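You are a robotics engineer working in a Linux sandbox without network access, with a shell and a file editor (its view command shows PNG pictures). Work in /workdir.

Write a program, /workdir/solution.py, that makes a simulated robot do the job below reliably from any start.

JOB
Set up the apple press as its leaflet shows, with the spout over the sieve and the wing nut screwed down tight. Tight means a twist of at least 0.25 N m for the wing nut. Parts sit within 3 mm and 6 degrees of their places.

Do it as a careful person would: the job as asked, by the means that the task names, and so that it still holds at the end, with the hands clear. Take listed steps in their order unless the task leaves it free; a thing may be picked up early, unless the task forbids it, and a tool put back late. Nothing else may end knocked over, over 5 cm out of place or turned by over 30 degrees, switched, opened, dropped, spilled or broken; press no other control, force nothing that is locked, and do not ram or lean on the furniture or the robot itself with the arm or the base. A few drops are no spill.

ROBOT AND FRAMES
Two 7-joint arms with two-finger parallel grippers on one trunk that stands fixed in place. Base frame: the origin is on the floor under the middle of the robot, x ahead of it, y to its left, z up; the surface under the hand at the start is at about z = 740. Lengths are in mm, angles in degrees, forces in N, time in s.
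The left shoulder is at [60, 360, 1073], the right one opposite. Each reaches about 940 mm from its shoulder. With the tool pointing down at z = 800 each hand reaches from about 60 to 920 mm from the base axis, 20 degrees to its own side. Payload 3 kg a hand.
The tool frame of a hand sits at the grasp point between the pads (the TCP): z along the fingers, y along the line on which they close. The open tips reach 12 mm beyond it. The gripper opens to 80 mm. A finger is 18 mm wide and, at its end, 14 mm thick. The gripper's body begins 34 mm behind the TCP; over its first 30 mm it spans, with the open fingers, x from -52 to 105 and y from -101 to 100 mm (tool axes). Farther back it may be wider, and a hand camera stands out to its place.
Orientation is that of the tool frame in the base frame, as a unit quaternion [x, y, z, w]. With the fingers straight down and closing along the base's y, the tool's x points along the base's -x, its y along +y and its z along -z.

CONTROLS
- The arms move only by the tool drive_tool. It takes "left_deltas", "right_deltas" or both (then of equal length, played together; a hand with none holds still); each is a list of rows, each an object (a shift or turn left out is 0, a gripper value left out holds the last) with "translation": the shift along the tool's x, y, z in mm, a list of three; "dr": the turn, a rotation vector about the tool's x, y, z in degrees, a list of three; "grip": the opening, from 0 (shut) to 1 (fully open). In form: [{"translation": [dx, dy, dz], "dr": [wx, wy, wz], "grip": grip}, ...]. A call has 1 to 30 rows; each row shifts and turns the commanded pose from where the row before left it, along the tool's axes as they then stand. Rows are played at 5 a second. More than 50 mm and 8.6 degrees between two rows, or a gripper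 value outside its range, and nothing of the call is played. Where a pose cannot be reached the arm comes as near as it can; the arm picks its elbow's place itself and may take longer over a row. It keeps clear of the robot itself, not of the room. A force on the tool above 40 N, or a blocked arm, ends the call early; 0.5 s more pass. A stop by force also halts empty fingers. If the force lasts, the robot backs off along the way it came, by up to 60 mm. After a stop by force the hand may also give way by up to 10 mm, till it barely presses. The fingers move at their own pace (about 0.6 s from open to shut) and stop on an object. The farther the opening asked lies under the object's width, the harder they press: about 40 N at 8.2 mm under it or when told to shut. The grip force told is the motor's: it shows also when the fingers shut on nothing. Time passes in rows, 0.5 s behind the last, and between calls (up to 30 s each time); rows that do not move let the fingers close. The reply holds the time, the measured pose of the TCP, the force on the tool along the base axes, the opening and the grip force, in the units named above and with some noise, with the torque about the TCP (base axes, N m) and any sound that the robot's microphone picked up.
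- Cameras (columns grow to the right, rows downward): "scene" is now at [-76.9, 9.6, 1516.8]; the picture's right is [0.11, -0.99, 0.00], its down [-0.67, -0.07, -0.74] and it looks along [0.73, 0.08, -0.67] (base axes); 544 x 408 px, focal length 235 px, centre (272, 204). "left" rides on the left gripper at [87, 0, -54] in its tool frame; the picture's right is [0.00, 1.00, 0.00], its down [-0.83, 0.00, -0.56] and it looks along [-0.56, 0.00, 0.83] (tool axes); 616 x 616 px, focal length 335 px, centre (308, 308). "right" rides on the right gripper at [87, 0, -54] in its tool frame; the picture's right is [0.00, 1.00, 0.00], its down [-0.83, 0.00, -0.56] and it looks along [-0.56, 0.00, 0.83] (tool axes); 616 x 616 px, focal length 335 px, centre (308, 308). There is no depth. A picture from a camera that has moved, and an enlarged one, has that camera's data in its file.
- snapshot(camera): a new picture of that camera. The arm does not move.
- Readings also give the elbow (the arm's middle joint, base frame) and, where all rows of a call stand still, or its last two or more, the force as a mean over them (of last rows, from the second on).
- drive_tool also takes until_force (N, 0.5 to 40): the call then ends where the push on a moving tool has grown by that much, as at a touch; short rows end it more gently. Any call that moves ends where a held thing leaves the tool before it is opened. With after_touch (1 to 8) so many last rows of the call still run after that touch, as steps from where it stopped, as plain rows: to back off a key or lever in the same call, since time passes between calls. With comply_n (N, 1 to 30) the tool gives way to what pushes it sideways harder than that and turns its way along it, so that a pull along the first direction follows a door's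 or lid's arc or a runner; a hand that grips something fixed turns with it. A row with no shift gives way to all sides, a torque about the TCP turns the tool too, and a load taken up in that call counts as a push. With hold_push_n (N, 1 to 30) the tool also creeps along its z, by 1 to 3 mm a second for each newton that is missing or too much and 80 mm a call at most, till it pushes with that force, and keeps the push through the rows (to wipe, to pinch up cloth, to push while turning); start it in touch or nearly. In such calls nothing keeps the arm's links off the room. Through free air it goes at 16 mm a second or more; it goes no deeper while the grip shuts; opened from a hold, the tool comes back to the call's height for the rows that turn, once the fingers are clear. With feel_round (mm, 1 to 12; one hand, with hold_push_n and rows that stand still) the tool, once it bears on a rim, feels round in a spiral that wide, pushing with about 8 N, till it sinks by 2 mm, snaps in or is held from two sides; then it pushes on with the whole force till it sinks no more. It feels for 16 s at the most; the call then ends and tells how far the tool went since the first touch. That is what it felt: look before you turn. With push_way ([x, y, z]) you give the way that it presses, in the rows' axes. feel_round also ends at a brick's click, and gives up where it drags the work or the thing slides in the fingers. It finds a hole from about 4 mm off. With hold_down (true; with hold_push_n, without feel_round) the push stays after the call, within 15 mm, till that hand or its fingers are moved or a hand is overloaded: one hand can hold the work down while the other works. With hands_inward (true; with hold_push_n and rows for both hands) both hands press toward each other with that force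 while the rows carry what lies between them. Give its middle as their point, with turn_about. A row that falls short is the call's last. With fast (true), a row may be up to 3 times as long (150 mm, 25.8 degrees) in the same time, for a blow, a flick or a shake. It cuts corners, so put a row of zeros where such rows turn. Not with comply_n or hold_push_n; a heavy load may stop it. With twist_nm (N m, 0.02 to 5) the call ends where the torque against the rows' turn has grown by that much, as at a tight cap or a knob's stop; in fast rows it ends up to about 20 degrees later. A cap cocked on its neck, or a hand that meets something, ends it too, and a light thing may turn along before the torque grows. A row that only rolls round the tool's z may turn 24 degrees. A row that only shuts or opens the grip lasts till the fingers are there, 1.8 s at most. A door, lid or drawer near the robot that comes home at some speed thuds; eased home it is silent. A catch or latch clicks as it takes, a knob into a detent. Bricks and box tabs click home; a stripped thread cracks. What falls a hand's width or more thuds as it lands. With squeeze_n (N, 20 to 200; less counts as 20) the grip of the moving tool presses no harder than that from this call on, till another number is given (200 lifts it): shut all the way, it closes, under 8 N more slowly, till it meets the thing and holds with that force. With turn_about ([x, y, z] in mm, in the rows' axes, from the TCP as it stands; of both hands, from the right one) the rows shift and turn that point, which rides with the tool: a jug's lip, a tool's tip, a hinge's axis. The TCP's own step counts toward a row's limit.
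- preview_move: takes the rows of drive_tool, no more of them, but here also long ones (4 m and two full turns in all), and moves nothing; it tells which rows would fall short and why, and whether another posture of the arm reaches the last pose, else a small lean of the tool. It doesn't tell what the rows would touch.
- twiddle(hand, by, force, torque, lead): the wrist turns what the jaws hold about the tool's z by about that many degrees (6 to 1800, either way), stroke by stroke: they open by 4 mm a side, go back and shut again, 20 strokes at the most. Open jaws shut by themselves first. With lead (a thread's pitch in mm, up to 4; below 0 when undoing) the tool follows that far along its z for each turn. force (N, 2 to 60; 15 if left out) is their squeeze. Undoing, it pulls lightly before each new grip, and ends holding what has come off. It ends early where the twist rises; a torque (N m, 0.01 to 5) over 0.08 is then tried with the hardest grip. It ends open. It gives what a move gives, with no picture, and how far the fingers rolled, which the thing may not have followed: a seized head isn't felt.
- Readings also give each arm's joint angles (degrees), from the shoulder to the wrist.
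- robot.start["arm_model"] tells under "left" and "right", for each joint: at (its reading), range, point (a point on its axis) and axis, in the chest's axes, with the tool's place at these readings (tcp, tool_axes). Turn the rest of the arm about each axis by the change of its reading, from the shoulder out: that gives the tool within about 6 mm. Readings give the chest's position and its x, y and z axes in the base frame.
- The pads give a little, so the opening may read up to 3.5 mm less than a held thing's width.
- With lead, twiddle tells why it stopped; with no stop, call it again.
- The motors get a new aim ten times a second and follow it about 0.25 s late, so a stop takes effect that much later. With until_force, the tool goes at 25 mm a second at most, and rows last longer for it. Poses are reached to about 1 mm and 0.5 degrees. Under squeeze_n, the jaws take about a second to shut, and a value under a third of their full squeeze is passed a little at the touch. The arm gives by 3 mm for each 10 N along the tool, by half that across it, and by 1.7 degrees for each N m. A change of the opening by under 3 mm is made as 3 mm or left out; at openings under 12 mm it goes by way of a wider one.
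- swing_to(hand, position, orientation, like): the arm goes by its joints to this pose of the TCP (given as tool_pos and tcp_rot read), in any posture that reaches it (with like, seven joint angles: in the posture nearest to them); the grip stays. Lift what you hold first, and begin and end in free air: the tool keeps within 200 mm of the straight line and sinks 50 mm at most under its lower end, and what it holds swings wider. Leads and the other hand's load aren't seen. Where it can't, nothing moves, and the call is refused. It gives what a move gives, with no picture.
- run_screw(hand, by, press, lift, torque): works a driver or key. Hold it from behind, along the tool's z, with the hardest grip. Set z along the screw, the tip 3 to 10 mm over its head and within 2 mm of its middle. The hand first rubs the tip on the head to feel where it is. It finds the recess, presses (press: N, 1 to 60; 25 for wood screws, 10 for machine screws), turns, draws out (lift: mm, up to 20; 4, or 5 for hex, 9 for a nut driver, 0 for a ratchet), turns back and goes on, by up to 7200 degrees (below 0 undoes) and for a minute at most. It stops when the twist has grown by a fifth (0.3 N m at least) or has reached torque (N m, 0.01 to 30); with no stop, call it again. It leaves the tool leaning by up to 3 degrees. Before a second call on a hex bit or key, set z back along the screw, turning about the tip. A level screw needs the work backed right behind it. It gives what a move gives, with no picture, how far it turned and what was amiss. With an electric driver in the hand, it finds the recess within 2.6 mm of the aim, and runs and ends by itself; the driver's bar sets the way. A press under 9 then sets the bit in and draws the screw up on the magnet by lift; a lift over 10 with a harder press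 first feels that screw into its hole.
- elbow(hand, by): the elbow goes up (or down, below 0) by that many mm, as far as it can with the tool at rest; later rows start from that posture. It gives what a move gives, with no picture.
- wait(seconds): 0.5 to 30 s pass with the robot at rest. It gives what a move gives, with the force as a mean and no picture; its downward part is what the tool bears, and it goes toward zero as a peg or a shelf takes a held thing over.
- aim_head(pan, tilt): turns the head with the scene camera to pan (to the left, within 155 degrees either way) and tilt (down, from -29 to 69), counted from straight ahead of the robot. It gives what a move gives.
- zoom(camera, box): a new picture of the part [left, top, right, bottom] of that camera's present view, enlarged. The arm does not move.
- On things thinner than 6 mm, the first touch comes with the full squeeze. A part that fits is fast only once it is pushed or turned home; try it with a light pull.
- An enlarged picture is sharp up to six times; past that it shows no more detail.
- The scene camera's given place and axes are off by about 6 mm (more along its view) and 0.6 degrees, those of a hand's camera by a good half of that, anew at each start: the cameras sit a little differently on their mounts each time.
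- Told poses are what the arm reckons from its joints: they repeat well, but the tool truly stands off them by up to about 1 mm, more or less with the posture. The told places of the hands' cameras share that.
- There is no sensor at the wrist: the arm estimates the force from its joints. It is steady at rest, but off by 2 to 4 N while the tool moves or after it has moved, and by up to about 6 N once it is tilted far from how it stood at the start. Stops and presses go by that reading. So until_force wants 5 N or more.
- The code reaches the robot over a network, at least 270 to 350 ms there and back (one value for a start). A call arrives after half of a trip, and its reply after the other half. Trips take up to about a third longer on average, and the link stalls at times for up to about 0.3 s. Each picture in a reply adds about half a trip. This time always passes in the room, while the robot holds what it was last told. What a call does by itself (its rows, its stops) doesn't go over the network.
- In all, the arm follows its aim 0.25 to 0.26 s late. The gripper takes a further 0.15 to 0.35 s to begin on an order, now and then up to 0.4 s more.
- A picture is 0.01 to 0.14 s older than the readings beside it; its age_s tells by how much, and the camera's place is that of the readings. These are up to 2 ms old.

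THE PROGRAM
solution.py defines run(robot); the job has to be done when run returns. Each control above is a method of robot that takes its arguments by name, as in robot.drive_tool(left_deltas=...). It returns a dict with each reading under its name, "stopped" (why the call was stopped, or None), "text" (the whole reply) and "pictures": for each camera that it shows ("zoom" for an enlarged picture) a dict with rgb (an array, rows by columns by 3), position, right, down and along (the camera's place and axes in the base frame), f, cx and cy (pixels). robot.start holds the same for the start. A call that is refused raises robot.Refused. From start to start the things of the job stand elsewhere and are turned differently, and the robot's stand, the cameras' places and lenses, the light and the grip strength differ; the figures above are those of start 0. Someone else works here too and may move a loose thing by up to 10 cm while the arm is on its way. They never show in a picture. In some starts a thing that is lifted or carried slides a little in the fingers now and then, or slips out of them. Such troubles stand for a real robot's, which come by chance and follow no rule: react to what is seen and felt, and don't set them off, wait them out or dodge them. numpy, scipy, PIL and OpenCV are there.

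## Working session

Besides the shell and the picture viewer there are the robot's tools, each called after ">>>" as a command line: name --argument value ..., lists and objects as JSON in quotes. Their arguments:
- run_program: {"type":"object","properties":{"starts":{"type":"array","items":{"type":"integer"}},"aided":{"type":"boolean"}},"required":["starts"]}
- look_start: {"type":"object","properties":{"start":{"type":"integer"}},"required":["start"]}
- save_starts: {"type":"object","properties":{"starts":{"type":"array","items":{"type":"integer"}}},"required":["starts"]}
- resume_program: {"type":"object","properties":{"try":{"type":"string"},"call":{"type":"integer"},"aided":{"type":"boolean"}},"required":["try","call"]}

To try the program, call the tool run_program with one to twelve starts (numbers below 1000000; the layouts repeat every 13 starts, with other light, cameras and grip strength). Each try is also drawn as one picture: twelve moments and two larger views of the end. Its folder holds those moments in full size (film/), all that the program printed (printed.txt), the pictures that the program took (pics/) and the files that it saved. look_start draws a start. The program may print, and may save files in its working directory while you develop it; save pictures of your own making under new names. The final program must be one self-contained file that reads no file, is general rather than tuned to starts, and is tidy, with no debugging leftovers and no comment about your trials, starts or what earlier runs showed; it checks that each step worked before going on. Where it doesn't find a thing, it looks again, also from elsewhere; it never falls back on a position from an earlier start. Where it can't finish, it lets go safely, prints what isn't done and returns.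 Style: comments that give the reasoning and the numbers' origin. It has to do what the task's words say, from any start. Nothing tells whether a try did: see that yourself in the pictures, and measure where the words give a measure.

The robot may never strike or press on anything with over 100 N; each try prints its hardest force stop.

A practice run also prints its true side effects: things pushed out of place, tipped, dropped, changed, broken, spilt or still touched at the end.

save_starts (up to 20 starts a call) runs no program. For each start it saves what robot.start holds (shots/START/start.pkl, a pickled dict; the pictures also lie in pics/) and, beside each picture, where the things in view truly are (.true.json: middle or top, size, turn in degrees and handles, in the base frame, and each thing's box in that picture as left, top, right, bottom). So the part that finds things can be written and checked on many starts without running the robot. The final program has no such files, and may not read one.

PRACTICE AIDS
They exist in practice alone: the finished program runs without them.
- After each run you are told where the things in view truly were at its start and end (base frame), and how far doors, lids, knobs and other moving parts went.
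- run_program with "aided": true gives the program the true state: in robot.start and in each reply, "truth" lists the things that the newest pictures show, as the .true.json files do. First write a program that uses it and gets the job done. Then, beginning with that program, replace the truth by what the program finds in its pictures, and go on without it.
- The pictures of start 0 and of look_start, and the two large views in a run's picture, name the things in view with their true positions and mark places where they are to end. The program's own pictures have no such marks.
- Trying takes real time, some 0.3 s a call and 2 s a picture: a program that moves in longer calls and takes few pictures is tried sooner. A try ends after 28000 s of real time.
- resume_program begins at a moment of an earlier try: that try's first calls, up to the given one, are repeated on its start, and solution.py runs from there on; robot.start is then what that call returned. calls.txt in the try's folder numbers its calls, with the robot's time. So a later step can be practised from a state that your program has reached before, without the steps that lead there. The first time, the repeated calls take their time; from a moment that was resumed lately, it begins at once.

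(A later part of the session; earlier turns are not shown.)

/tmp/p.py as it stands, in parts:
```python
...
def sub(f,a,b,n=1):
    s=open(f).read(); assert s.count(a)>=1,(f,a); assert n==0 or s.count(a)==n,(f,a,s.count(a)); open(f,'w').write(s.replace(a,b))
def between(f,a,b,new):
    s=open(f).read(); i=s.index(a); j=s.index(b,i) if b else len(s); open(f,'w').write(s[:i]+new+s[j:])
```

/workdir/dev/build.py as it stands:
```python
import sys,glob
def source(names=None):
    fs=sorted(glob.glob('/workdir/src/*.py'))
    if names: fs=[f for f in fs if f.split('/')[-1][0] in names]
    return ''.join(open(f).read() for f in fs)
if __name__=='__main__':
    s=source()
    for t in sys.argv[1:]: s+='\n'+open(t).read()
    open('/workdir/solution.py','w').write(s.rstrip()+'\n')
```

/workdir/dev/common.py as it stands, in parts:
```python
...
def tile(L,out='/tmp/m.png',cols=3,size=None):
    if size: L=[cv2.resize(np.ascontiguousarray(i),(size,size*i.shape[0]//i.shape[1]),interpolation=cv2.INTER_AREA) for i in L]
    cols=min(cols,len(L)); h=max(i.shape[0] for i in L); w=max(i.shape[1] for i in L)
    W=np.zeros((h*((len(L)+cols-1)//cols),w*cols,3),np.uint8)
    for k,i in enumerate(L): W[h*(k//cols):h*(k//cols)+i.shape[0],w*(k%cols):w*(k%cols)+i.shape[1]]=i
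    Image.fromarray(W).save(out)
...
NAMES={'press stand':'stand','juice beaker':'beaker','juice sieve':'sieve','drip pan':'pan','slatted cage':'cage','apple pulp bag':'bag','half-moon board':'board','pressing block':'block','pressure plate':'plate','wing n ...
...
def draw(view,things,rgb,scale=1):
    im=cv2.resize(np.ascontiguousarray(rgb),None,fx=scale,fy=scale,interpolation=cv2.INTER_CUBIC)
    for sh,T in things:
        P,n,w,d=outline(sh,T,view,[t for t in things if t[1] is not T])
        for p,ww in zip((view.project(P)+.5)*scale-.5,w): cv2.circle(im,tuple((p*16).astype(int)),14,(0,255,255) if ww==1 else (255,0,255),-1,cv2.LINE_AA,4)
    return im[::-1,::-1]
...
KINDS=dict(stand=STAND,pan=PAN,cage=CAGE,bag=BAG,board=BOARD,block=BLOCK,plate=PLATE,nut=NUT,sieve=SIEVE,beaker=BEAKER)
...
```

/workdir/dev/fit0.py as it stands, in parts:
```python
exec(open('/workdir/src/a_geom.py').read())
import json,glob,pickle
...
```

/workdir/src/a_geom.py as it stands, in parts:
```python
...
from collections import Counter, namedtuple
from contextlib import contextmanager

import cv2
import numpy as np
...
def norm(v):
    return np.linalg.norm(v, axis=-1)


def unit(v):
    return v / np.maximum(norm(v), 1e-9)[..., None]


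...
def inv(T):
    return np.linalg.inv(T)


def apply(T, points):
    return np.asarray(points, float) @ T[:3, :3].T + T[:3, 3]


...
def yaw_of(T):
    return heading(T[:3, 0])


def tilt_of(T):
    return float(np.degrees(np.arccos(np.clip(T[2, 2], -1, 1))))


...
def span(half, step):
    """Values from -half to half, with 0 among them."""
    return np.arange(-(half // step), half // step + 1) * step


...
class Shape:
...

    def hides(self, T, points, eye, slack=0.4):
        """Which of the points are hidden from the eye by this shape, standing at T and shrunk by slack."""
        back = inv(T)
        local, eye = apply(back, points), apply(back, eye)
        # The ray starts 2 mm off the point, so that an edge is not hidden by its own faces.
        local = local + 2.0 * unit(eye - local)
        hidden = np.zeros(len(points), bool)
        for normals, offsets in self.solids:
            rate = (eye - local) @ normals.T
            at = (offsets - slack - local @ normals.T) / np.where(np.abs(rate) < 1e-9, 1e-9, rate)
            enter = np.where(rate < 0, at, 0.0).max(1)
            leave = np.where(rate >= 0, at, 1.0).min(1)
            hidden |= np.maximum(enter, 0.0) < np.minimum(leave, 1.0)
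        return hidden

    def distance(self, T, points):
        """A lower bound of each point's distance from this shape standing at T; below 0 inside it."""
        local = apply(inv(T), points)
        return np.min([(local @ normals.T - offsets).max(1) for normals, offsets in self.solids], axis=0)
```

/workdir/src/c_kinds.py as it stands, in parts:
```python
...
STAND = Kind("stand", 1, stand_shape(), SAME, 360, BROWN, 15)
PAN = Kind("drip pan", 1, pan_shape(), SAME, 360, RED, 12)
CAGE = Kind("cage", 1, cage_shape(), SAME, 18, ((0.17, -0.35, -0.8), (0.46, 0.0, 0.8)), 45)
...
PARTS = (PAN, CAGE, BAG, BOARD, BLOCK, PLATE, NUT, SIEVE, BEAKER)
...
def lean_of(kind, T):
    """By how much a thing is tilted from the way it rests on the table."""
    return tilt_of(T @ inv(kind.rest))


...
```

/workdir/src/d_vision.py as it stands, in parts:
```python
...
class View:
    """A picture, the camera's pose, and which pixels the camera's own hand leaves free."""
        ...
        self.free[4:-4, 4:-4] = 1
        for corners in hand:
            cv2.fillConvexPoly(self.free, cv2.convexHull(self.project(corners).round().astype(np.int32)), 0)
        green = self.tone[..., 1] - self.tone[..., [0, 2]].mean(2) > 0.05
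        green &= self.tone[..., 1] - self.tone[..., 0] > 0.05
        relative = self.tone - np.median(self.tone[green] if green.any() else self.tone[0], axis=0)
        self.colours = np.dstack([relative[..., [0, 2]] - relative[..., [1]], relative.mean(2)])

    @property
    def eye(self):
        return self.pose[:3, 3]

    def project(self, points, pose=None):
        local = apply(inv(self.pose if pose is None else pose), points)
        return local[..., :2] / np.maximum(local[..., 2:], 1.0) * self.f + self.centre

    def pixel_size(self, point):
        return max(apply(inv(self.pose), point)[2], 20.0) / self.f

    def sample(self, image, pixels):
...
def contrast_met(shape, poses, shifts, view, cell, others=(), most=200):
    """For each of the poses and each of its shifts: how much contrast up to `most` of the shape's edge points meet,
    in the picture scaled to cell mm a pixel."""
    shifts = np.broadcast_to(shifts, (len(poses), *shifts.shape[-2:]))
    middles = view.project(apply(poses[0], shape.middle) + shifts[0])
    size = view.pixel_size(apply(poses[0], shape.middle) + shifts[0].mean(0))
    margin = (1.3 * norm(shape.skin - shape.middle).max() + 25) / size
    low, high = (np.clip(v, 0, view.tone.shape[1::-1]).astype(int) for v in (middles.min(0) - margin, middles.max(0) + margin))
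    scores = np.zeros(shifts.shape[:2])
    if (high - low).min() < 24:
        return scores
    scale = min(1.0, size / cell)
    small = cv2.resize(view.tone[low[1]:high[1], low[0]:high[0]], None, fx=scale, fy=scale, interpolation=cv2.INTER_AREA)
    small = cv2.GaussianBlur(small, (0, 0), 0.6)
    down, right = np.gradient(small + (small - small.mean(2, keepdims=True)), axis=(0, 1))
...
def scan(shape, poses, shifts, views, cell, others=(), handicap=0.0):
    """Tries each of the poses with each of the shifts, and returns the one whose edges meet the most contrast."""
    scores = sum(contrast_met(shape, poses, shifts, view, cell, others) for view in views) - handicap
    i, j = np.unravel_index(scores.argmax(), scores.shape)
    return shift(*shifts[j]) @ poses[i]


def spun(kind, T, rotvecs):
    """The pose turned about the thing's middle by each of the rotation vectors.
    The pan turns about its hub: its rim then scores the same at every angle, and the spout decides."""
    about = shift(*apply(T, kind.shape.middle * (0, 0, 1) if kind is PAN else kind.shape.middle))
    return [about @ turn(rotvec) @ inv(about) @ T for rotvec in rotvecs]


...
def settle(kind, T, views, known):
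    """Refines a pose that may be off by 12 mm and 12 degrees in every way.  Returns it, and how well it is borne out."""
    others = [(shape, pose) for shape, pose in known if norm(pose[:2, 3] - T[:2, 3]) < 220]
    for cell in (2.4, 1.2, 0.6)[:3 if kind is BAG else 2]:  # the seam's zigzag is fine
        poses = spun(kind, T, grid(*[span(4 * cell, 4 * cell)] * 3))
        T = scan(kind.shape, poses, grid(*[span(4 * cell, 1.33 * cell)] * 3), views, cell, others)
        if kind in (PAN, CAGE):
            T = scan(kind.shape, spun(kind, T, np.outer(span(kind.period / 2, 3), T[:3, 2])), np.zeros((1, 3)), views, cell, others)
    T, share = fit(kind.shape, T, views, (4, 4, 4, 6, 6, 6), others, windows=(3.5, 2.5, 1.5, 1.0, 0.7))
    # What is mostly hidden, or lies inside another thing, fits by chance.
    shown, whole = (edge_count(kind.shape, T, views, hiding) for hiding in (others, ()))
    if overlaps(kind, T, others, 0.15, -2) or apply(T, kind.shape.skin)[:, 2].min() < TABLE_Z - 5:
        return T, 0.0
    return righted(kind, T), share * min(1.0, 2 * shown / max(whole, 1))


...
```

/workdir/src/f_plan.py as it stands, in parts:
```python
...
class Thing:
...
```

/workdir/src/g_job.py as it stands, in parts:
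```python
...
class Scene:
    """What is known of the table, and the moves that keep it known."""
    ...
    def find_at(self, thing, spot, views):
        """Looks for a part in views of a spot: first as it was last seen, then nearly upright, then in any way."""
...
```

```bash
cd /workdir && sed -n 341,700p src/g_job.py
```

```text
            if move:
                return move
        return None

    def plan_fetch(self):
        """An early move of a part that the hands could hardly get at past the press when its turn has come."""
        for thing in self.loose():
            last = max(k for k, step in enumerate(STEPS) if step.kind is thing.kind)
            with self.supposing([self.stand, thing] + self.press()[:last]):
                later = min(m.cost + m.grasp.cost for arm in self.arms for m in self.departures(arm, thing))
                stuck = np.isinf(later) and not self.plan_drag(thing)
            move = self.plan_aside(thing) if later > 4 else None
            if move and (stuck or move.cost < later - 1):
                return move
            move = stuck and self.plan_clearing(thing)
            if move:
                return move
        return None

    def plan_step(self, step):
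        """The next move toward this step, and whether it ends in the step's place."""
        things = [t for t in self.loose() if t.kind is step.kind]
        strays = sorted(filter(self.over_stand, self.loose()), key=lambda t: -t.points[:, 2].max())
        if len(strays) > 1 or strays and strays[0] not in things:
            return self.plan_aside(strays[0]), False
        fetch = self.plan_fetch() if step.kind is PAN and not strays else None
        if fetch:
            return fetch, False
        things, starts, ends, direct = strays or things, [], [], []
        for arm in self.arms:
            arrivals = self.arrivals(arm, things[0], step, GRASPS[step.kind.name])
            ends += arrivals
            for thing in things:
                departures = self.departures(arm, thing)
                starts += departures
                direct += self.joined(departures, arrivals)
        move = self.cheapest(direct)
        detour = self.plan_detour(starts, ends) if not move or move.cost > 4 else None
        if move and not (detour and detour.cost + 1 < move.cost):
            return move, True
        return detour or self.cheapest(map(self.plan_aside, things)) or self.cheapest(map(self.plan_clearing, things)), False

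    def plan(self, step):
        """Like plan_step, but with free ways to the part and on to its goal."""
        for _ in range(12):
            move, final = self.plan_step(step)
            if not move:
                break
            arm, thing, grasp = move.arm, move.thing, move.grasp
            start, opening = move.source @ grasp.pose, opening_for(grasp)
            end = raised(move.goal @ grasp.pose, step.over - step.drop if final else 45)
            load, q7 = apply(inv(grasp.pose), thing.kind.shape.skin[::4]), arm.chain.postures(start[None])[0][0, 6]
            if (find_route(arm, arm.pose, arm.reading("joint angles")[6], raised(start, self.lift_for(thing)),
                           max(opening, arm.opening), self.room())
                    and (not grasp.width or find_route(arm, raised(start, 30), q7, end, opening, self.room(thing), load))):
                return move, final
            self.mishaps[arm, id(grasp)] += 8
        raise Trouble(f"no hand can get at a {step.kind.name}")


class Job(Planner):
    def __init__(self, robot):
        super().__init__(robot)
        self.move, self.tight = None, False

    def approach(self, move):
        """Looks at the thing from above its grasp, and goes down to 4 mm over the grasp, which it returns."""
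        arm, thing, grasp = move.arm, move.thing, move.grasp
        height = self.lift_for(thing)
        self.travel(arm, raised(move.source @ grasp.pose, height), opening_for(grasp))
        pose, share = locate(thing.kind, move.source, [self.look(arm)], 6, 6, self.near(move.source, thing))
        if share < SEEN:
            raise Trouble(f"a {thing.kind.name} was not where it had been")
        thing.pose, tool = pose, pose @ grasp.pose
        if arm.drive([raised(tool, height - 20), raised(tool, 4)], until_force=TOUCH):
            raise Trouble(f"the fingers met something on their way to a {thing.kind.name}")
        return tool

    def take(self, move):
        arm, thing, grasp = move.arm, move.thing, move.grasp
        lift = self.lift_for(thing) if self.over_stand(thing) else 30
        arm.drive([self.approach(move)], until_force=TOUCH)
        arm.drive([], opening=0, rest=1)
        arm.held, arm.grasp, arm.grip = thing, grasp, inv(arm.pose) @ thing.pose
        if arm.opening > grasp.width + 4 or not self.measure_grip(arm, True):
            self.let_go(arm, thing.pose, LOOK_HEIGHT * EZ)
            raise Trouble(f"the fingers did not close on a {thing.kind.name} as they should")
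        if arm.drive([raised(arm.pose, lift)], until_force=2 * TOUCH):
            raise Trouble(f"a {thing.kind.name} is stuck")

    def measure_grip(self, arm, closed_now=False):
        """Finds how the thing sits in the fingers, and tells whether it is seen there.  One picture says little
        about its distance, so the pose that was measured on the table counts until the picture plainly differs."""
        if not arm.holding:
            return False
        shape, shot = arm.held.kind.shape, self.shoot(arm)
        view, tool = self.view_of(arm, shot), shift(*arm.offset) @ shot.tool
        others = self.near(tool, arm.held)
        # Closing centres a thing and squares it to the pads; after that it can only slide and turn between them.
        spread = (0.12, 0.7, 0.12, 0.5, 0.2, 0.7) if closed_now else (0.12, 0.1, 0.12, 0.1, 0.3, 0.1)
        pose, share = fit(shape, tool @ arm.grip, [view], spread, others, tool)
        if share < 0.8:
            angles, slides = span(21, 3), grid(span(12, 1.5), [0], span(12, 1.5))
            slid = scan(shape, [tool @ turn(angle * EY) @ arm.grip for angle in angles], slides @ tool[:3, :3].T, [view], 1.0,
                        others, 0.002 * np.abs(angles)[:, None] + 0.004 * norm(slides))
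            slid, better = fit(shape, slid, [view], (1, 0.3, 1, 0.3, 2, 0.3), others, tool)
            better *= min(1.0, edge_count(shape, slid, [view], others) / max(edge_count(shape, pose, [view], others), 1) + 0.2)
            if better > share + 0.15:
                pose, share = slid, better
        if share > SEEN:
            arm.grip, arm.held.pose = inv(tool) @ pose, pose
        return share > SEEN

    def put(self, arm, goal, step):
        """Brings the held thing to the goal, down to where the hand can let it go."""
        thing, name = arm.held, step.kind.name
        aside = 5.0 if step.kind in (BAG, BOARD) else 0.0  # their notches pass the spindle with more air

        def tool_at(height, aside=0.0):
            return raised(goal @ shift(y=aside), height) @ inv(arm.grip)

        def check_grip():
            if not self.measure_grip(arm):
                raise Trouble(f"a {name} is not seen in the fingers")
            held_as, end = arm.grasp._replace(pose=inv(arm.grip)), raised(goal, step.drop)
            if norm(difference(held_as.pose, arm.grasp.pose)) > 5 and not self.cheapest(
                    self.rate(arm, thing, [held_as], [end], step.over - step.drop, self.room(thing))):
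                raise Trouble(f"a {name} has slid too far in the fingers")

        self.travel(arm, tool_at(step.over, aside))
        check_grip()
        if arm.drive([tool_at(step.over, aside), tool_at(step.entry, aside), tool_at(step.entry)], until_force=TOUCH):
            raise Trouble(f"a {name} met something on its way down")
        for miss in np.vstack([(0, 0), arc(1.0, count=4), arc(2.0, 22, 382, 8)]):
            check_grip()
            arm.drive([shift(*miss) @ tool_at(step.entry)], rest=1)
            arm.drive([shift(*miss) @ tool_at(step.drop or -2.5)], until_force=TOUCH)
            height = (arm.pose @ arm.grip - goal)[2, 3]
            if height < step.drop + 1.5:
                return
            arm.drive([raised(arm.pose, step.entry - height)], speed=10, rest=1)
        raise Trouble(f"a {name} would not go in")

    @staticmethod
    def let_go(arm, pose, away):
        arm.held.pose, arm.held = pose, None
        arm.drive([], opening=min(max(opening_for(arm.grasp), arm.opening + 6), FULL_OPENING), rest=2)
        if arm.drive([shift(*away) @ arm.pose], until_force=TOUCH):
            raise Trouble("the fingers caught on something")

    def lay_down(self, arm, pose):
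        """Sets the held thing on the table, with the hand as planned: one that has slid settles as it is let go."""
        thing, tool = arm.held, pose @ arm.grasp.pose
        self.travel(arm, raised(tool, 45))
        self.measure_grip(arm)
        sunk = TABLE_Z - apply(tool @ arm.grip, thing.kind.shape.skin)[:, 2].min()
        arm.drive([raised(tool, sunk - 2.5)], until_force=TOUCH)
        self.let_go(arm, arm.pose @ arm.grip, LOOK_HEIGHT * EZ)
        self.see_resting(arm, thing, pose, 10)

    def drag(self, move):
        arm, thing = move.arm, move.thing
        if not arm.drive([raised(self.approach(move), -10)], until_force=TOUCH):
            raise Trouble(f"the fingers did not meet a {thing.kind.name}")
        pull = move.goal[:3, 3] - move.source[:3, 3]
        arm.drive([shift(*pull) @ arm.pose], speed=8, hold_push_n=6, push_way=(-arm.pose[2, :3]).tolist())
        thing.pose = shift(*pull) @ thing.pose
        arm.drive([raised(arm.pose, LOOK_HEIGHT)], speed=20, rest=1)
        self.see_resting(arm, thing, thing.pose, 25)

    def see_resting(self, arm, thing, pose, within):
        """Finds a thing that was just left on the table at about this pose."""
        thing.pose, share = locate(thing.kind, pose, [self.look(arm)], within, 2 * within, self.near(pose, thing))
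        if share < 0.6 or lean_of(thing.kind, pose) > 5:
            self.search(thing)

    @staticmethod
    def in_place(arm, pose, step):
        """The task allows 3 mm and 6 degrees; a little of that is left for the error of measuring."""
        miss, middle = inv(arm.stand @ step.place) @ pose, step.kind.shape.middle
        turned = wrap(yaw_of(miss), step.kind.period) if step.kind not in (BEAKER, SIEVE, CAGE, PLATE, NUT) else 0
        return norm(apply(miss, middle) - middle) < 2.6 and max(abs(turned), tilt_of(miss)) < 5.2

    def seems_in_place(self, arm, thing, step, views):
        pose, share = fit(thing.kind.shape, thing.pose, views, (2, 2, 0.7, 1, 1, 3), self.near(thing.pose, thing))
        return share > SEEN and self.in_place(arm, pose, step)

    def advance(self):
        """Does the next move."""
        self.move = None
        if len(self.built) == len(STEPS):
            self.screw()
            return
        step = STEPS[len(self.built)]
        move, final = self.plan(step)
        self.move, arm, thing = move, move.arm, move.thing
        if not move.grasp.width:
            self.drag(move)
            return
        self.take(move)
        if not final:
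            self.lay_down(arm, move.goal)
            return
        goal = raised(move.goal, -step.drop)
        self.put(arm, goal, step)
        # The nut is held from the side, with one finger under its wing: the hand leaves backward.
        self.let_go(arm, goal, -50 * arm.pose[:3, 2] if step.kind is NUT else (step.over - step.drop) * EZ)
        if not self.seems_in_place(arm, thing, step, [self.look(arm)]):
            raise Trouble(f"a {step.kind.name} does not seem to be in its place")
        self.built.append(thing)
        self.mishaps.clear()

    def recover(self):
        """After a trouble: empties the hands, and looks again at the part that was handled and at the press."""
        for arm in self.arms:
            thing = arm.held
            if thing and not arm.holding:
                thing.pose, arm.held = arm.pose @ arm.grip, None
            elif thing:
                move = self.plan_landing(Move(0.0, arm, thing, arm.grasp, arm.pose @ inv(arm.grasp.pose), None))
                if not move:
                    raise Trouble(f"there is no room to put a {thing.kind.name} down")
                self.lay_down(arm, move.goal)
        for thing in self.loose():
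            if thing.pose is None or self.move and thing is self.move.thing:
                arm, step = self.search(thing), STEPS[len(self.built)]
                if thing.kind is step.kind and self.in_place(arm, thing.pose, step):
                    self.built.append(thing)
                elif norm((thing.middle - self.stand.middle)[:2]) < 250:
                    self.inspect()

    def inspect(self):
        """Looks whether the parts that lie open on the press are still in their places.  One that is found
        elsewhere counts as loose again, and so do those of the later steps."""
        arm, views = self.look_around(self.stand.pose[:3, 3]) if self.built else (None, [])
        for k, (thing, step) in enumerate(zip(self.built, STEPS)):
            shown, whole = (edge_count(thing.kind.shape, thing.pose, views, hiding) for hiding in (self.near(thing.pose, thing), ()))
            if shown > 0.5 * whole and not self.seems_in_place(arm, thing, step, views):
                if self.find_at(thing, thing.middle, views) and not self.in_place(arm, thing.pose, step):
                    del self.built[k:]
                    return

    def screw(self):
        """Runs the nut down with the half-open fingers as a spanner on its wings."""
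        nut = self.built[-1]
        seat = self.stand.pose[2, 3] + NUT_SEAT

        def tool_at(arm, yaw, height):
            return flat_pose(*arm.stand[:2, 3], nut.pose[2, 3] + height, yaw) @ DOWN

        options = [(arm.chain.postures(tool_at(arm, yaw, 62)[None])[1][0], arm, yaw)
                   for arm in self.arms for yaw in yaw_of(nut.pose) + np.array([0, 180])]
        _, arm, yaw = min(options, key=lambda option: option[0])
        self.travel(arm, tool_at(arm, yaw, 62), 42)
        for _ in range(20):  # 10 mm at a pitch of 1.75 make twelve half turns
            if arm.free_roll[1] > 180:
                arm.roll(-180)
            expected = tool_at(arm, yaw_of(arm.pose @ DOWN), 0) @ DOWN
            pose, share = locate(NUT, expected, [self.look(arm)], 0, 90, self.near(expected, nut), rise=1.5)
            if share < SEEN:
                raise Trouble("the nut is not seen on the spindle")
            nut.pose = pose
            yaw = yaw_of(expected) + wrap(yaw_of(nut.pose) - yaw_of(expected), 180)
            if abs(yaw - yaw_of(expected)) > 15:
                arm.drive([tool_at(arm, yaw, 62)])
            if arm.drive([tool_at(arm, yaw_of(arm.pose @ DOWN), 26)], until_force=TOUCH):
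                raise Trouble("the fingers met the nut's wings")
            near_seat = nut.pose[2, 3] < seat + 2
            tight = arm.roll(arm.free_roll[0], 8 if near_seat else 24, twist_nm=0.42) and self.feels_tight(arm)
            arm.roll(-45)  # back to the middle between the wings
            arm.drive([raised(arm.pose, 36)])
            if tight:
                if nut.pose[2, 3] > seat + 4:
                    raise Trouble("the nut binds above its seat")
                self.tight = True
                return
        raise Trouble("the nut does not get tight")

    @staticmethod
    def feels_tight(arm):
        """Turns on by small steps until the twist is plain at rest.  Its reading wanders by 0.2 N m."""
        for _ in range(8):
            arm.roll(2, rest=1)
            if arm.reading("ft_torque")[2] > 0.55:
                return True
        return False

    def assemble(self):
        """Moves on until the nut is tight.  Gives up when the same trouble comes a fifth time at one step."""
        troubles, shaken = Counter(), False
        for _ in range(4 * len(STEPS)):
            try:
                if shaken:
                    self.recover()
                shaken = False
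                self.advance()
            except Trouble as trouble:
                shaken = True
                troubles[len(self.built), str(trouble)] += 1
                if max(troubles.values()) == 5:
                    raise
                print(f"Looking again: {trouble}.")
                if self.move:
                    self.mishaps[self.move.arm, id(self.move.grasp)] += 1
            if self.tight:
                return
        raise Trouble("too many moves were needed")

    def withdraw(self):
        """Leaves the hands empty and clear.  What is still held is lowered until it rests, and let go there."""
        for arm in sorted(self.arms, key=lambda a: not a.held):
            try:
                if arm.held and arm.holding:
                    arm.drive([raised(arm.pose, TABLE_Z - arm.pose[2, 3])], until_force=TOUCH)
                    self.let_go(arm, arm.pose @ arm.grip, LOOK_HEIGHT * EZ)
                arm.held = None
                self.follow_route(arm, arm.home)
            except Trouble as trouble:
                print(f"While withdrawing: {trouble}.")


def run(robot):
    job = Job(robot)
    try:
        job.survey()
        job.assemble()
        print("The press is set up and the nut is tight.")
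    except Trouble as trouble:
        undone = [f"placing a {step.kind.name}" for step in STEPS[len(job.built):]] + ["tightening the nut"]
        print(f"Giving up: {trouble}. Not done: {', '.join(undone)}.")
    job.withdraw()
```

```bash
cd /workdir && ls runs/022_start0 runs/022_start3 runs/022_start10 | head -150 | tr '\n' ' '; echo; grep -n '!!\|TROUBLE\|== search\|== recover' runs/022_start*/log.txt; cat dev/common.py dev/p.py dev/lg.py; ls dev
```

```text
runs/022_start0: calls.txt film film.png find_158.pkl find_181.pkl find_203.pkl find_391.pkl find_71.pkl fits log.txt pics printed.txt solution.py state_106.pkl state_120.pkl state_127.pkl state_135.pkl state_158.pkl state_181.pkl state_203.pkl state_216.pkl state_232.pkl state_249.pkl state_266.pkl state_282.pkl state_299.pkl state_312.pkl state_330.pkl state_347.pkl state_364.pkl state_381.pkl state_400.pkl state_416.pkl state_434.pkl state_450.pkl state_484.pkl state_71.pkl state_89.pkl  runs/022_start10: calls.txt film film.png find_234.pkl fits log.txt pics printed.txt solution.py state_105.pkl state_122.pkl state_139.pkl state_152.pkl state_168.pkl state_185.pkl state_205.pkl state_222.pkl state_226.pkl state_234.pkl state_250.pkl state_267.pkl state_283.pkl state_300.pkl state_319.pkl state_44.pkl state_60.pkl state_76.pkl state_89.pkl  runs/022_start3: calls.txt film film.png find_102.pkl find_246.pkl find_272.pkl find_324.pkl fits log.txt pics printed.txt solution.py state_102.pkl state_118.pkl state_134.pkl state_147.pkl state_163.pkl state_180.pkl state_198.pkl state_215.pkl state_231.pkl state_238.pkl state_246.pkl state_262.pkl state_281.pkl state_297.pkl state_314.pkl state_334.pkl state_350.pkl state_368.pkl state_390.pkl state_391.pkl state_44.pkl state_60.pkl state_76.pkl state_93.pkl 
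runs/022_start0/log.txt:74:== search drip pan
runs/022_start0/log.txt:116:!! fallen drip pan 0 (array([745.93, 255.35, 749.6 ]), 0) 0.75 47s
runs/022_start0/log.txt:117:!! find_at drip pan True (array([745.93, 255.35, 749.6 ]), 0)
runs/022_start0/log.txt:287:== search drip pan
runs/022_start0/log.txt:301:!! fallen drip pan 0 (array([655.86, 290.74, 749.82]), 0) 0.74 34s
runs/022_start0/log.txt:302:!! fallen drip pan 45.0 (array([655.86, 290.8 , 750.88]), 180) 0.78 31s
runs/022_start0/log.txt:303:!! find_at drip pan True (array([655.86, 290.8 , 750.88]), 180)
runs/022_start0/log.txt:334:== search drip pan
runs/022_start0/log.txt:348:!! fallen drip pan 0 (array([512.19, 694.33, 751.55]), 0) 0.49 36s
runs/022_start0/log.txt:349:!! fallen drip pan 45.0 (array([512.  , 693.97, 752.75]), 180) 0.6 32s
runs/022_start0/log.txt:350:!! find_at drip pan True (array([512.  , 693.97, 752.75]), 180)
runs/022_start0/log.txt:380:== search drip pan
runs/022_start0/log.txt:394:!! fallen drip pan 0 (array([558.67, 196.59, 749.38]), 0) 0.78 46s
runs/022_start0/log.txt:395:!! find_at drip pan True (array([558.67, 196.59, 749.38]), 0)
runs/022_start0/log.txt:798:!! verdict block False [-4.9  0.5  0.3] 0.4 0.4
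runs/022_start0/log.txt:799:TROUBLE advance a block does not seem to be in its place
runs/022_start0/log.txt:801:== recover
runs/022_start0/log.txt:802:== search block
runs/022_start0/log.txt:818:!! find_at block True (array([710.17,  22.25, 956.92]), 2)
runs/022_start0/log.txt:819:!! verdict block False [-5.2  0.1 -0.3] 0.4 2.0
runs/022_start10/log.txt:485:TROUBLE take the fingers met something on their way to a block
runs/022_start10/log.txt:487:== recover
runs/022_start10/log.txt:488:== search block
runs/022_start10/log.txt:501:!! fallen block 0 (array([ 631.01, -209.69,  750.19]), 3) 0.9 2s
runs/022_start10/log.txt:502:!! find_at block True (array([ 631.01, -209.69,  750.19]), 3)
runs/022_start10/log.txt:503:!! verdict block False [   4.1 -242.3 -187.1] -49.9 3.0
runs/022_start3/log.txt:182:!! verdict drip pan False [-1.4 -0.8 -2.1] -0.3 0.7
runs/022_start3/log.txt:183:TROUBLE advance a drip pan does not seem to be in its place
runs/022_start3/log.txt:185:== recover
runs/022_start3/log.txt:186:== search drip pan
runs/022_start3/log.txt:200:!! fallen drip pan 0 (array([604.07, 118.92, 829.65]), 1) 0.67 42s
runs/022_start3/log.txt:201:!! fallen drip pan 45.0 (array([604.13, 118.9 , 829.84]), 178) 0.66 27s
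runs/022_start3/log.txt:202:!! find_at drip pan True (array([604.11, 118.9 , 829.85]), 1)
runs/022_start3/log.txt:512:TROUBLE take the fingers did not close on a block as they should
runs/022_start3/log.txt:514:== recover
runs/022_start3/log.txt:515:== search block
runs/022_start3/log.txt:528:!! fallen block 0 (array([ 800.95, -428.17,  750.09]), 0) 0.94 3s
runs/022_start3/log.txt:529:!! find_at block True (array([ 800.95, -428.17,  750.09]), 0)
runs/022_start3/log.txt:530:!! verdict block False [ 549.1  225.4 -207. ] -79.2 0.2
runs/022_start3/log.txt:567:!! verdict block False [-2.7 -1.5  0.2] 3.0 0.2
runs/022_start3/log.txt:568:TROUBLE advance a block does not seem to be in its place
runs/022_start3/log.txt:570:== recover
runs/022_start3/log.txt:571:== search block
runs/022_start3/log.txt:587:!! find_at block True (array([569.75, 121.81, 956.81]), 1)
runs/022_start3/log.txt:588:!! verdict block False [-2.5 -1.  -0.4] 3.1 0.8
runs/022_start3/log.txt:682:!! verdict block False [ 7.  -0.2 -0.3] 0.5 1.2
runs/022_start3/log.txt:683:TROUBLE advance a block does not seem to be in its place
runs/022_start3/log.txt:685:== recover
runs/022_start3/log.txt:686:== search block
runs/022_start3/log.txt:702:!! find_at block True (array([617.1 , 110.56, 956.78]), 2)
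runs/022_start3/log.txt:703:!! verdict block False [ 8.9  0.3 -0.4] 0.6 1.8
runs/022_start3/log.txt:851:TROUBLE screw the left hand fell short
runs/022_start3/log.txt:853:== recover
import sys; sys.path.insert(0,'/workdir/dev')
from build import source
exec(compile(source(),'src','exec'))
import pickle,glob,json,time
from PIL import Image
np.set_printoptions(precision=2,suppress=True,linewidth=170)
def tile(L,out='/tmp/m.png',cols=3,size=None):
    if size: L=[cv2.resize(np.ascontiguousarray(i),(size,size*i.shape[0]//i.shape[1]),interpolation=cv2.INTER_AREA) for i in L]
    cols=min(cols,len(L)); h=max(i.shape[0] for i in L); w=max(i.shape[1] for i in L)
    W=np.zeros((h*((len(L)+cols-1)//cols),w*cols,3),np.uint8)
    for k,i in enumerate(L): W[h*(k//cols):h*(k//cols)+i.shape[0],w*(k%cols):w*(k%cols)+i.shape[1]]=i
    Image.fromarray(W).save(out)
def toolpose(r,h): return pose_of(Rotation.from_quat(r[h+'_tcp_rot']).as_matrix().T,r[h+'_tool_pos'])
NAMES={'press stand':'stand','juice beaker':'beaker','juice sieve':'sieve','drip pan':'pan','slatted cage':'cage','apple pulp bag':'bag','half-moon board':'board','pressing block':'block','pressure plate':'plate','wing nut':'nut'}
def true_poses(truth):
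    out=[]
    for t in truth:
        n=NAMES.get(t['name']); 
        if not n: continue
        x,y,_=t['centre']; yaw=t['yaw']; z=t['foot_top_z'][0]
        T={'stand':flat_pose(x,y,z,yaw+90)@shift(30),'pan':flat_pose(x,y,z,yaw-90)@shift(-10.5),'bag':flat_pose(x,y,z,yaw)@shift(0,-27),'board':flat_pose(x,y,z,yaw)@shift(0,-27.3),
           'nut':flat_pose(x,y,z+15,yaw-180)@turn(-90*EX)@shift(0,0,-20)}.get(n,flat_pose(x,y,z,yaw))
        out.append((n,T))
    return out
SURVEYS=sorted(glob.glob('/workdir/runs/01[12]_start*/survey.pkl'))
def draw(view,things,rgb,scale=1):
    im=cv2.resize(np.ascontiguousarray(rgb),None,fx=scale,fy=scale,interpolation=cv2.INTER_CUBIC)
    for sh,T in things:
        P,n,w,d=outline(sh,T,view,[t for t in things if t[1] is not T])
        for p,ww in zip((view.project(P)+.5)*scale-.5,w): cv2.circle(im,tuple((p*16).astype(int)),14,(0,255,255) if ww==1 else (255,0,255),-1,cv2.LINE_AA,4)
    return im[::-1,::-1]
def told_tool(p): return pose_of([p['right'],p['down'],p['along']],p['position'])@inv(CAMERA)
KINDS=dict(stand=STAND,pan=PAN,cage=CAGE,bag=BAG,board=BOARD,block=BLOCK,plate=PLATE,nut=NUT,sieve=SIEVE,beaker=BEAKER)
def perr(kind,T,tp):
    d=min((difference(T,X) for n,X in tp if KINDS[n] is kind),key=lambda d:norm(d[:3])); 
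    return np.r_[d[:2],wrap(d[5],kind.period) if kind.period else 0]
import re
def sub(f,a,b,n=1):
    s=open(f).read(); assert s.count(a)>=1,(f,a); assert n==0 or s.count(a)==n,(f,a,s.count(a)); open(f,'w').write(s.replace(a,b))
def between(f,a,b,new):
    s=open(f).read(); i=s.index(a); j=s.index(b,i) if b else len(s); open(f,'w').write(s[:i]+new+s[j:])
import sys,re,glob
# usage: lg.py folder [from] [to] [level]   level 0: events only, 1: + fits and stops, 2: all
d=glob.glob(f'/workdir/runs/{sys.argv[1]}*/log.txt')
a,b,lv=([int(x) for x in sys.argv[2:]]+[0,99999,0][len(sys.argv)-2:])
for f in sorted(d):
    n=0; print('#',f.split('/')[-2])
    for l in open(f):
        m=re.match(r' *(\d+) ',l)
        if m: n=int(m[1])
        if not a<=n<=b: continue
        l=l.rstrip()
        if re.match(r'(stand|drip|cage|pulp|half|block|pressure|wing|sieve|beaker|STATE)',l): continue
        if m:
            if 'snapshot' in l or 'zoom' in l: continue
            if lv<2 and not (lv==1 and ('STOP' in l or 'sound' in l)): continue
            if lv<3: l=re.sub(r'M=\[[^]]*\] | q7=\S+| g=\S+','',l)
            l=re.sub(r'STOP stopped in row (\d+) \(\w+ hand\):(.{0,22}).*? *(\{|$)',r'STOP\1\2 \3',l).replace("{'until_force': 7.0}",'u').replace('drive ','')
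        elif l.startswith('     err'):
            if lv<2: continue
        elif l.startswith('     fit'):
            if lv<1 and float(re.search(r'share=(\S+)',l)[1])>0.55: continue
            if n<44: continue
            l=f'{n:4d}'+l[4:]
        elif l.startswith(('==','TROUBLE','!!')): l=f'{n} '+l
        print(re.sub(r'  +',' ',l).replace(', ',',')[:230])
build.py
cal.pkl
common.py
crop.py
dims_fing.py
dims_parts.py
dims_stand.py
dims_stand2.py
edges.py
fit0.py
kin.py
lg.py
lib0.py
mk.sh
mont.py
off.py
p.py
slides.py
t.py
t_clutter.py
t_det.py
t_grip.py
t_plan.py
x_log.py
x_nut.py
x_run.py
x_survey.py
```

```bash
cd /workdir && cat > dev/t_find.py <<'EOF'
from common import *
ALLK={k.name:k for k in (STAND,)+PARTS}
def load(f):
    d=pickle.load(open(f,'rb')); views=[]
    for raw,pose,ff,c,free in d['views']:
        v=View(dict(rgb=raw,f=ff,cx=c[0]+.5,cy=c[1]+.5),pose); v.free=np.unpackbits(free)[:v.free.size].reshape(v.free.shape); v.raw=raw; views.append(v)
    d['views']=views; return d
if __name__=='__main__':
  _ff=find_fallen
  def find_fallen(kind,views,spot,known,tilts):
    t=time.process_time(); r=_ff(kind,views,spot,known,tilts)
    print('   fallen',kind.name,tilts[0],None if r[0] is None else (apply(r[0],kind.shape.middle),round(lean_of(kind,r[0]))),round(r[1],2),f'{time.process_time()-t:.0f}s'); return r
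  for f in sorted(sum([glob.glob(f'/workdir/runs/{a}') for a in sys.argv[1:]],[])):
    d=load(f); s=Scene.__new__(Scene); s.things=[Thing(ALLK[n],T) for n,T in d['known']]; s.stand=s.things[0]
    for last in ([d['last'],None] if d['last'] is not None else [None]):
        th=Thing(ALLK[d['kind']],last); t=time.process_time()
        r=s.find_at(th,d['spot'],d['views'])
        tr=min((np.array(t_['centre']) for t_ in d['truth'] if KINDS.get(NAMES.get(t_['name']))is th.kind),key=lambda c:norm(c-d['spot'])) if d['truth'] else None
        print(f.split('runs/')[1],d['kind'],last is not None,r,th.pose is not None and (th.middle,round(lean_of(th.kind,th.pose),1),round(yaw_of(th.pose),1)),tr,f'{time.process_time()-t:.1f}s',flush=True)
EOF
cd dev && OMP_NUM_THREADS=1 python3 t_find.py '022*/find_*.pkl'
```

```text
022_start0/find_158.pkl drip pan True True (array([655.85, 290.85, 751.31]), 0.0, -0.0) [657. 291. 751.] 3.6s
022_start0/find_158.pkl drip pan False True (array([655.86, 290.85, 751.3 ]), 0.0, -0.0) [657. 291. 751.] 75.3s
022_start0/find_181.pkl drip pan True True (array([511.92, 694.12, 752.08]), 179.1, 151.7) [511. 695. 751.] 83.8s
022_start0/find_181.pkl drip pan False True (array([511.92, 694.12, 752.08]), 179.1, 151.7) [511. 695. 751.] 75.6s
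022_start0/find_203.pkl drip pan True True (array([558.42, 196.62, 750.9 ]), 0.6, -115.9) [558. 196. 751.] 91.4s
022_start0/find_203.pkl drip pan False True (array([558.42, 196.62, 750.9 ]), 0.6, -115.9) [558. 196. 751.] 88.2s
022_start0/find_391.pkl block True True (array([710.17,  22.25, 956.92]), 2.0, -88.3) [710.  23. 957.] 1.3s
022_start0/find_391.pkl block False True (array([710.17,  22.25, 956.91]), 2.0, -88.3) [710.  23. 957.] 2.9s
022_start0/find_71.pkl drip pan False True (array([745.91, 255.47, 751.01]), 0.1, -11.3) [747. 256. 751.] 90.8s
022_start10/find_234.pkl block True True (array([ 631.01, -209.69,  750.19]), 3.0, 134.3) [ 630. -210.  750.] 2.8s
022_start10/find_234.pkl block False True (array([ 631.01, -209.69,  750.19]), 3.0, 134.3) [ 630. -210.  750.] 2.0s
Still running in the background as job /tmp/bash_jobs.1000/ab02a8760b58 (pid 5210).
```

```bash
cd /workdir && kill -- -$(cat /tmp/bash_jobs.1000/ab02a8760b58/pid) 2>/dev/null; python3 - <<'EOF'
import sys; sys.path.insert(0,'/workdir/dev')
from p import *
f='src/a_geom.py'
between(f,'    def hides(self','    def distance(self','''    @cached_property
    def planes(self):
        """The normals and offsets of all faces, and where each solid's faces begin."""
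        normals, offsets = zip(*self.solids)
        return np.vstack(normals).T, np.concatenate(offsets), np.cumsum([0] + [len(o) for o in offsets[:-1]])

    def hides(self, T, points, eye, slack=0.4):
        """Which of the points are hidden from the eye by this shape, standing at T and shrunk by slack."""
        back = inv(T)
        local, eye = apply(back, points), apply(back, eye)
        sight = unit(eye - local)
        hidden = norm(np.cross(self.middle - eye, sight)) < self.radius if self.solids else np.zeros(len(points), bool)
        if hidden.any():
            normals, offsets, first = self.planes
            start = (local + 2.0 * sight)[hidden]  # 2 mm off the point, so that an edge is not hidden by its own faces
            rate = (eye - start) @ normals
            at = (offsets - slack - start @ normals) / np.where(np.abs(rate) < 1e-9, 1e-9, rate)
            enter = np.maximum.reduceat(np.where(rate < 0, at, 0.0), first, 1)
            leave = np.minimum.reduceat(np.where(rate >= 0, at, 1.0), first, 1)
            hidden[hidden] = (np.maximum(enter, 0.0) < np.minimum(leave, 1.0)).any(1)
        return hidden

''')
between(f,'    def distance(self','\n\n# ====' if False else None,'''    def distance(self, T, points):
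        """A lower bound of each point's distance from this shape standing at T; below 0 inside it."""
        normals, offsets, first = self.planes
        return np.maximum.reduceat(apply(inv(T), points) @ normals - offsets, first, 1).min(1)


''')
sub(f,'''    @property
    def middle(self):
        return (self.skin.min(0) + self.skin.max(0)) / 2
''','''    @cached_property
    def middle(self):
        return (self.skin.min(0) + self.skin.max(0)) / 2

    @cached_property
    def radius(self):
        return norm(self.skin - self.middle).max()
''')
sub(f,'from contextlib import contextmanager\n','from contextlib import contextmanager\nfrom functools import cached_property\n')
sub('src/d_vision.py','1.3 * norm(shape.skin - shape.middle).max()','1.3 * shape.radius')
EOF
cat > /tmp/t1.py <<'EOF'
import sys; sys.path.insert(0,'/workdir/dev')
from t_find import *
import cProfile,pstats
d=load('/workdir/runs/022_start0/find_181.pkl'); known=[(ALLK[n].shape,T) for n,T in d['known']]
print(d['last'][:3,3],yaw_of(d['last']),tilt_of(d['last']))
print([t for t in d['truth'] if t['name']=='drip pan'])
pr=cProfile.Profile(); pr.enable()
T,m=settle(PAN,d['last'],d['views'],known); pr.disable(); print(T[:3,3],yaw_of(T),tilt_of(T),m)
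pstats.Stats(pr).sort_stats('cumtime').print_stats(14)
tile([draw(v,[(PAN.shape,T)],v.raw.astype(np.uint8)) for v in d['views']],cols=2)
EOF
OMP_NUM_THREADS=1 python3 /tmp/t1.py | cut -c1-200
```

```text
[584.88 648.93 812.23] 158.97538225343342 69.73076408434468
[{'name': 'drip pan', 'centre': [511.0, 695.0, 751.0], 'size': [154.0, 175.0, 22.0], 'yaw': 62.0, 'tilt': 180, 'foot_top_z': [740.0, 762.0]}]
[581.25 637.05 825.2 ] -98.63658513710364 81.35556801199833 0.09374273086764365
         928852 function calls in 2.792 seconds

   Ordered by: cumulative time
   List reduced from 178 to 14 due to restriction <14>

   ncalls  tottime  percall  cumtime  percall filename:lineno(function)
        1    0.000    0.000    2.792    2.792 src:702(settle)
        6    0.000    0.000    2.719    0.453 {built-in method builtins.sum}
        4    0.000    0.000    2.706    0.677 src:545(scan)
       20    0.000    0.000    2.706    0.135 src:547(<genexpr>)
       16    0.286    0.018    2.706    0.169 src:514(contrast_met)
     1212    0.116    0.000    1.941    0.002 src:412(outline)
     3628    0.498    0.000    1.444    0.000 src:202(hides)
     4036    0.598    0.000    0.598    0.000 {method 'reduceat' of 'numpy.ufunc' objects}
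     4996    0.226    0.000    0.414    0.000 src:393(project)
    24345    0.228    0.000    0.228    0.000 {method 'reduce' of 'numpy.ufunc' objects}
    12249    0.010    0.000    0.218    0.000 src:19(norm)
    13700    0.172    0.000    0.175    0.000 src:55(apply)
```

View /tmp/m.png

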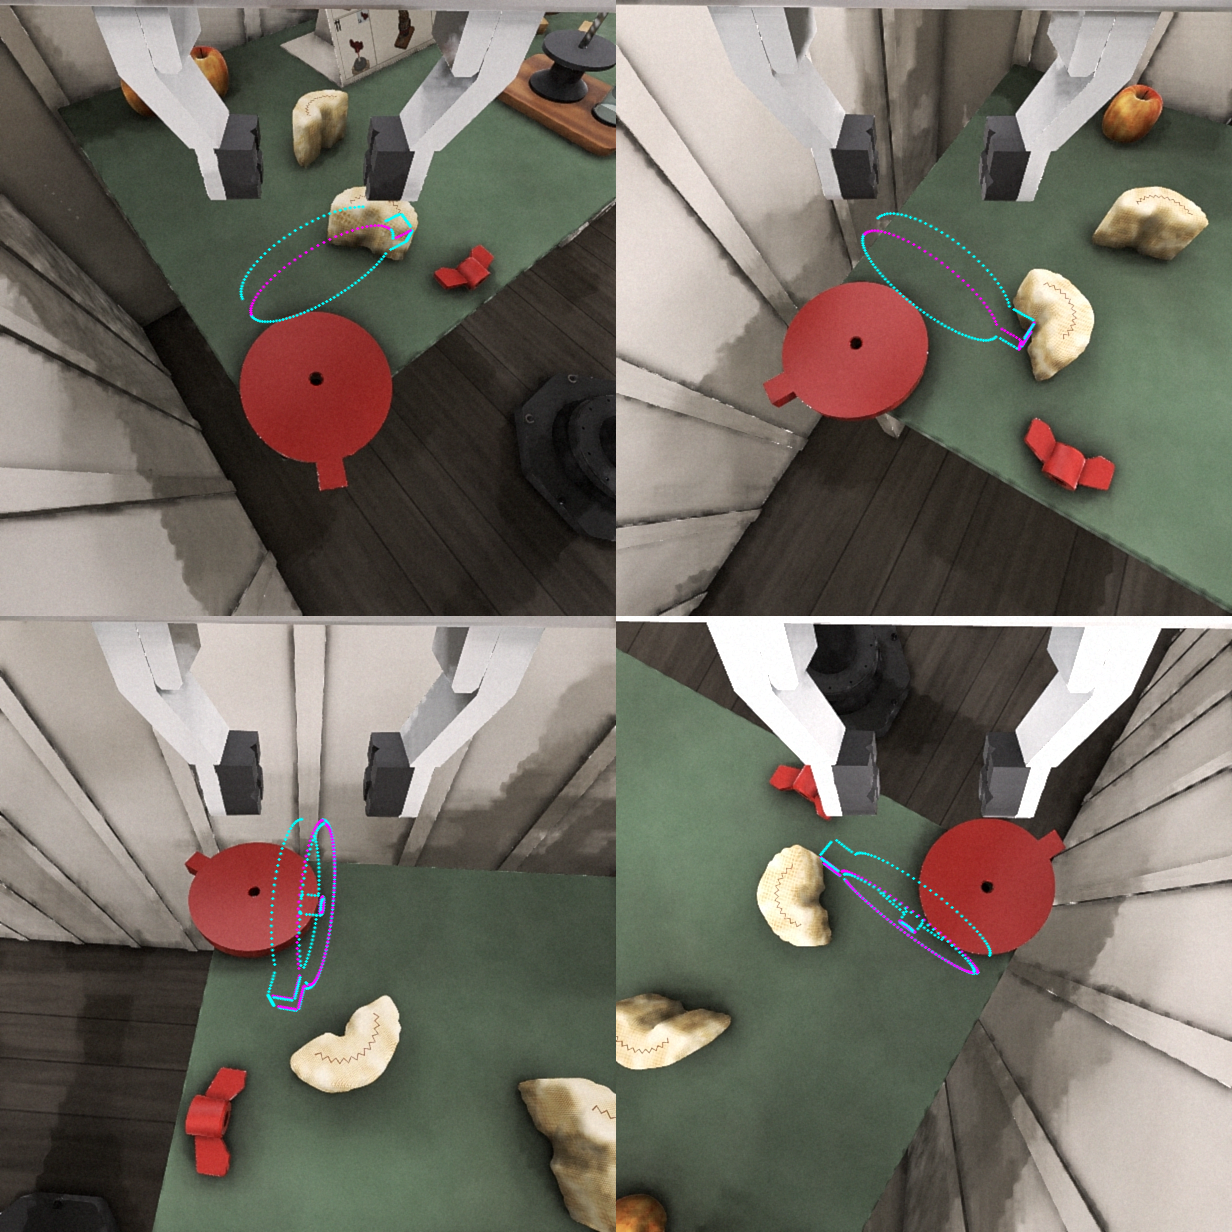

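```bash
cd /workdir && python3 - <<'EOF'
import sys; sys.path.insert(0,'/workdir/dev')
from p import *
f='src/d_vision.py'
sub(f,'''        if kind in (PAN, CAGE):
            T = scan(kind.shape, spun(kind, T, np.outer(span(kind.period / 2, 3), T[:3, 2])), np.zeros((1, 3)), views, cell, others)
''','''        if kind in (PAN, CAGE):  # where the spout or the slats are
            angles = span(kind.period / 2 if cell > 2 else 9, 2 * cell)
            T = scan(kind.shape, spun(kind, T, np.outer(angles, T[:3, 2])), np.zeros((1, 3)), views, cell, others)
''')
s=open('dev/t_find.py').read()
s=s.replace("  for f in sorted","""  _st=settle
  def settle(kind,T,views,known):
    r=_st(kind,T,views,known); print(f' [{r[1]:.2f} {lean_of(kind,r[0]):.0f}]',end=''); return r
  for f in sorted""")
open('dev/t_find.py','w').write(s)
EOF
cd dev && (OMP_NUM_THREADS=1 timeout 500 python3 t_find.py '022_start0/find_*.pkl' > /tmp/a.txt & OMP_NUM_THREADS=1 timeout 500 python3 t_find.py '022_start3/find_*.pkl' > /tmp/b.txt; wait); cat /tmp/a.txt /tmp/b.txt
```

```text
022_start0/find_158.pkl drip pan True True (array([655.85, 290.85, 751.31]), 0.0, -0.0) [657. 291. 751.] 1.6s
022_start0/find_158.pkl drip pan False True (array([655.86, 290.85, 751.3 ]), 0.0, -0.0) [657. 291. 751.] 26.6s
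022_start0/find_181.pkl drip pan True True (array([511.92, 694.12, 752.09]), 179.1, 151.7) [511. 695. 751.] 27.8s
022_start0/find_181.pkl drip pan False True (array([511.92, 694.12, 752.09]), 179.1, 151.7) [511. 695. 751.] 28.8s
022_start0/find_203.pkl drip pan True True (array([558.43, 196.63, 750.91]), 0.6, -115.9) [558. 196. 751.] 29.3s
022_start0/find_203.pkl drip pan False True (array([558.43, 196.63, 750.91]), 0.6, -115.9) [558. 196. 751.] 27.5s
022_start0/find_391.pkl block True True (array([710.17,  22.25, 956.92]), 2.0, -88.3) [710.  23. 957.] 1.0s
022_start0/find_391.pkl block False True (array([710.17,  22.25, 956.91]), 2.0, -88.3) [710.  23. 957.] 2.7s
022_start0/find_71.pkl drip pan False True (array([745.91, 255.47, 751.01]), 0.1, -11.3) [747. 256. 751.] 33.7s
022_start3/find_102.pkl drip pan True True (array([604.02, 118.99, 830.28]), 179.6, -0.1) [606. 119. 831.] 32.9s
022_start3/find_102.pkl drip pan False True (array([604.02, 118.99, 830.28]), 179.6, -0.1) [606. 119. 831.] 31.5s
022_start3/find_246.pkl block True True (array([ 800.95, -428.17,  750.09]), 0.2, 11.2) [ 801. -428.  750.] 4.4s
022_start3/find_246.pkl block False True (array([ 800.95, -428.17,  750.09]), 0.2, 11.2) [ 801. -428.  750.] 3.5s
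022_start3/find_272.pkl block True True (array([569.75, 121.81, 956.81]), 0.8, -86.7) [571. 122. 957.] 0.9s
022_start3/find_272.pkl block False True (array([569.75, 121.81, 956.82]), 0.8, 93.3) [571. 122. 957.] 2.6s
022_start3/find_324.pkl block True True (array([617.1 , 110.56, 956.78]), 1.8, -89.1) [618. 111. 957.] 1.0s
022_start3/find_324.pkl block False True (array([616.86, 110.54, 956.96]), 0.2, 90.9) [618. 111. 957.] 2.5s
```

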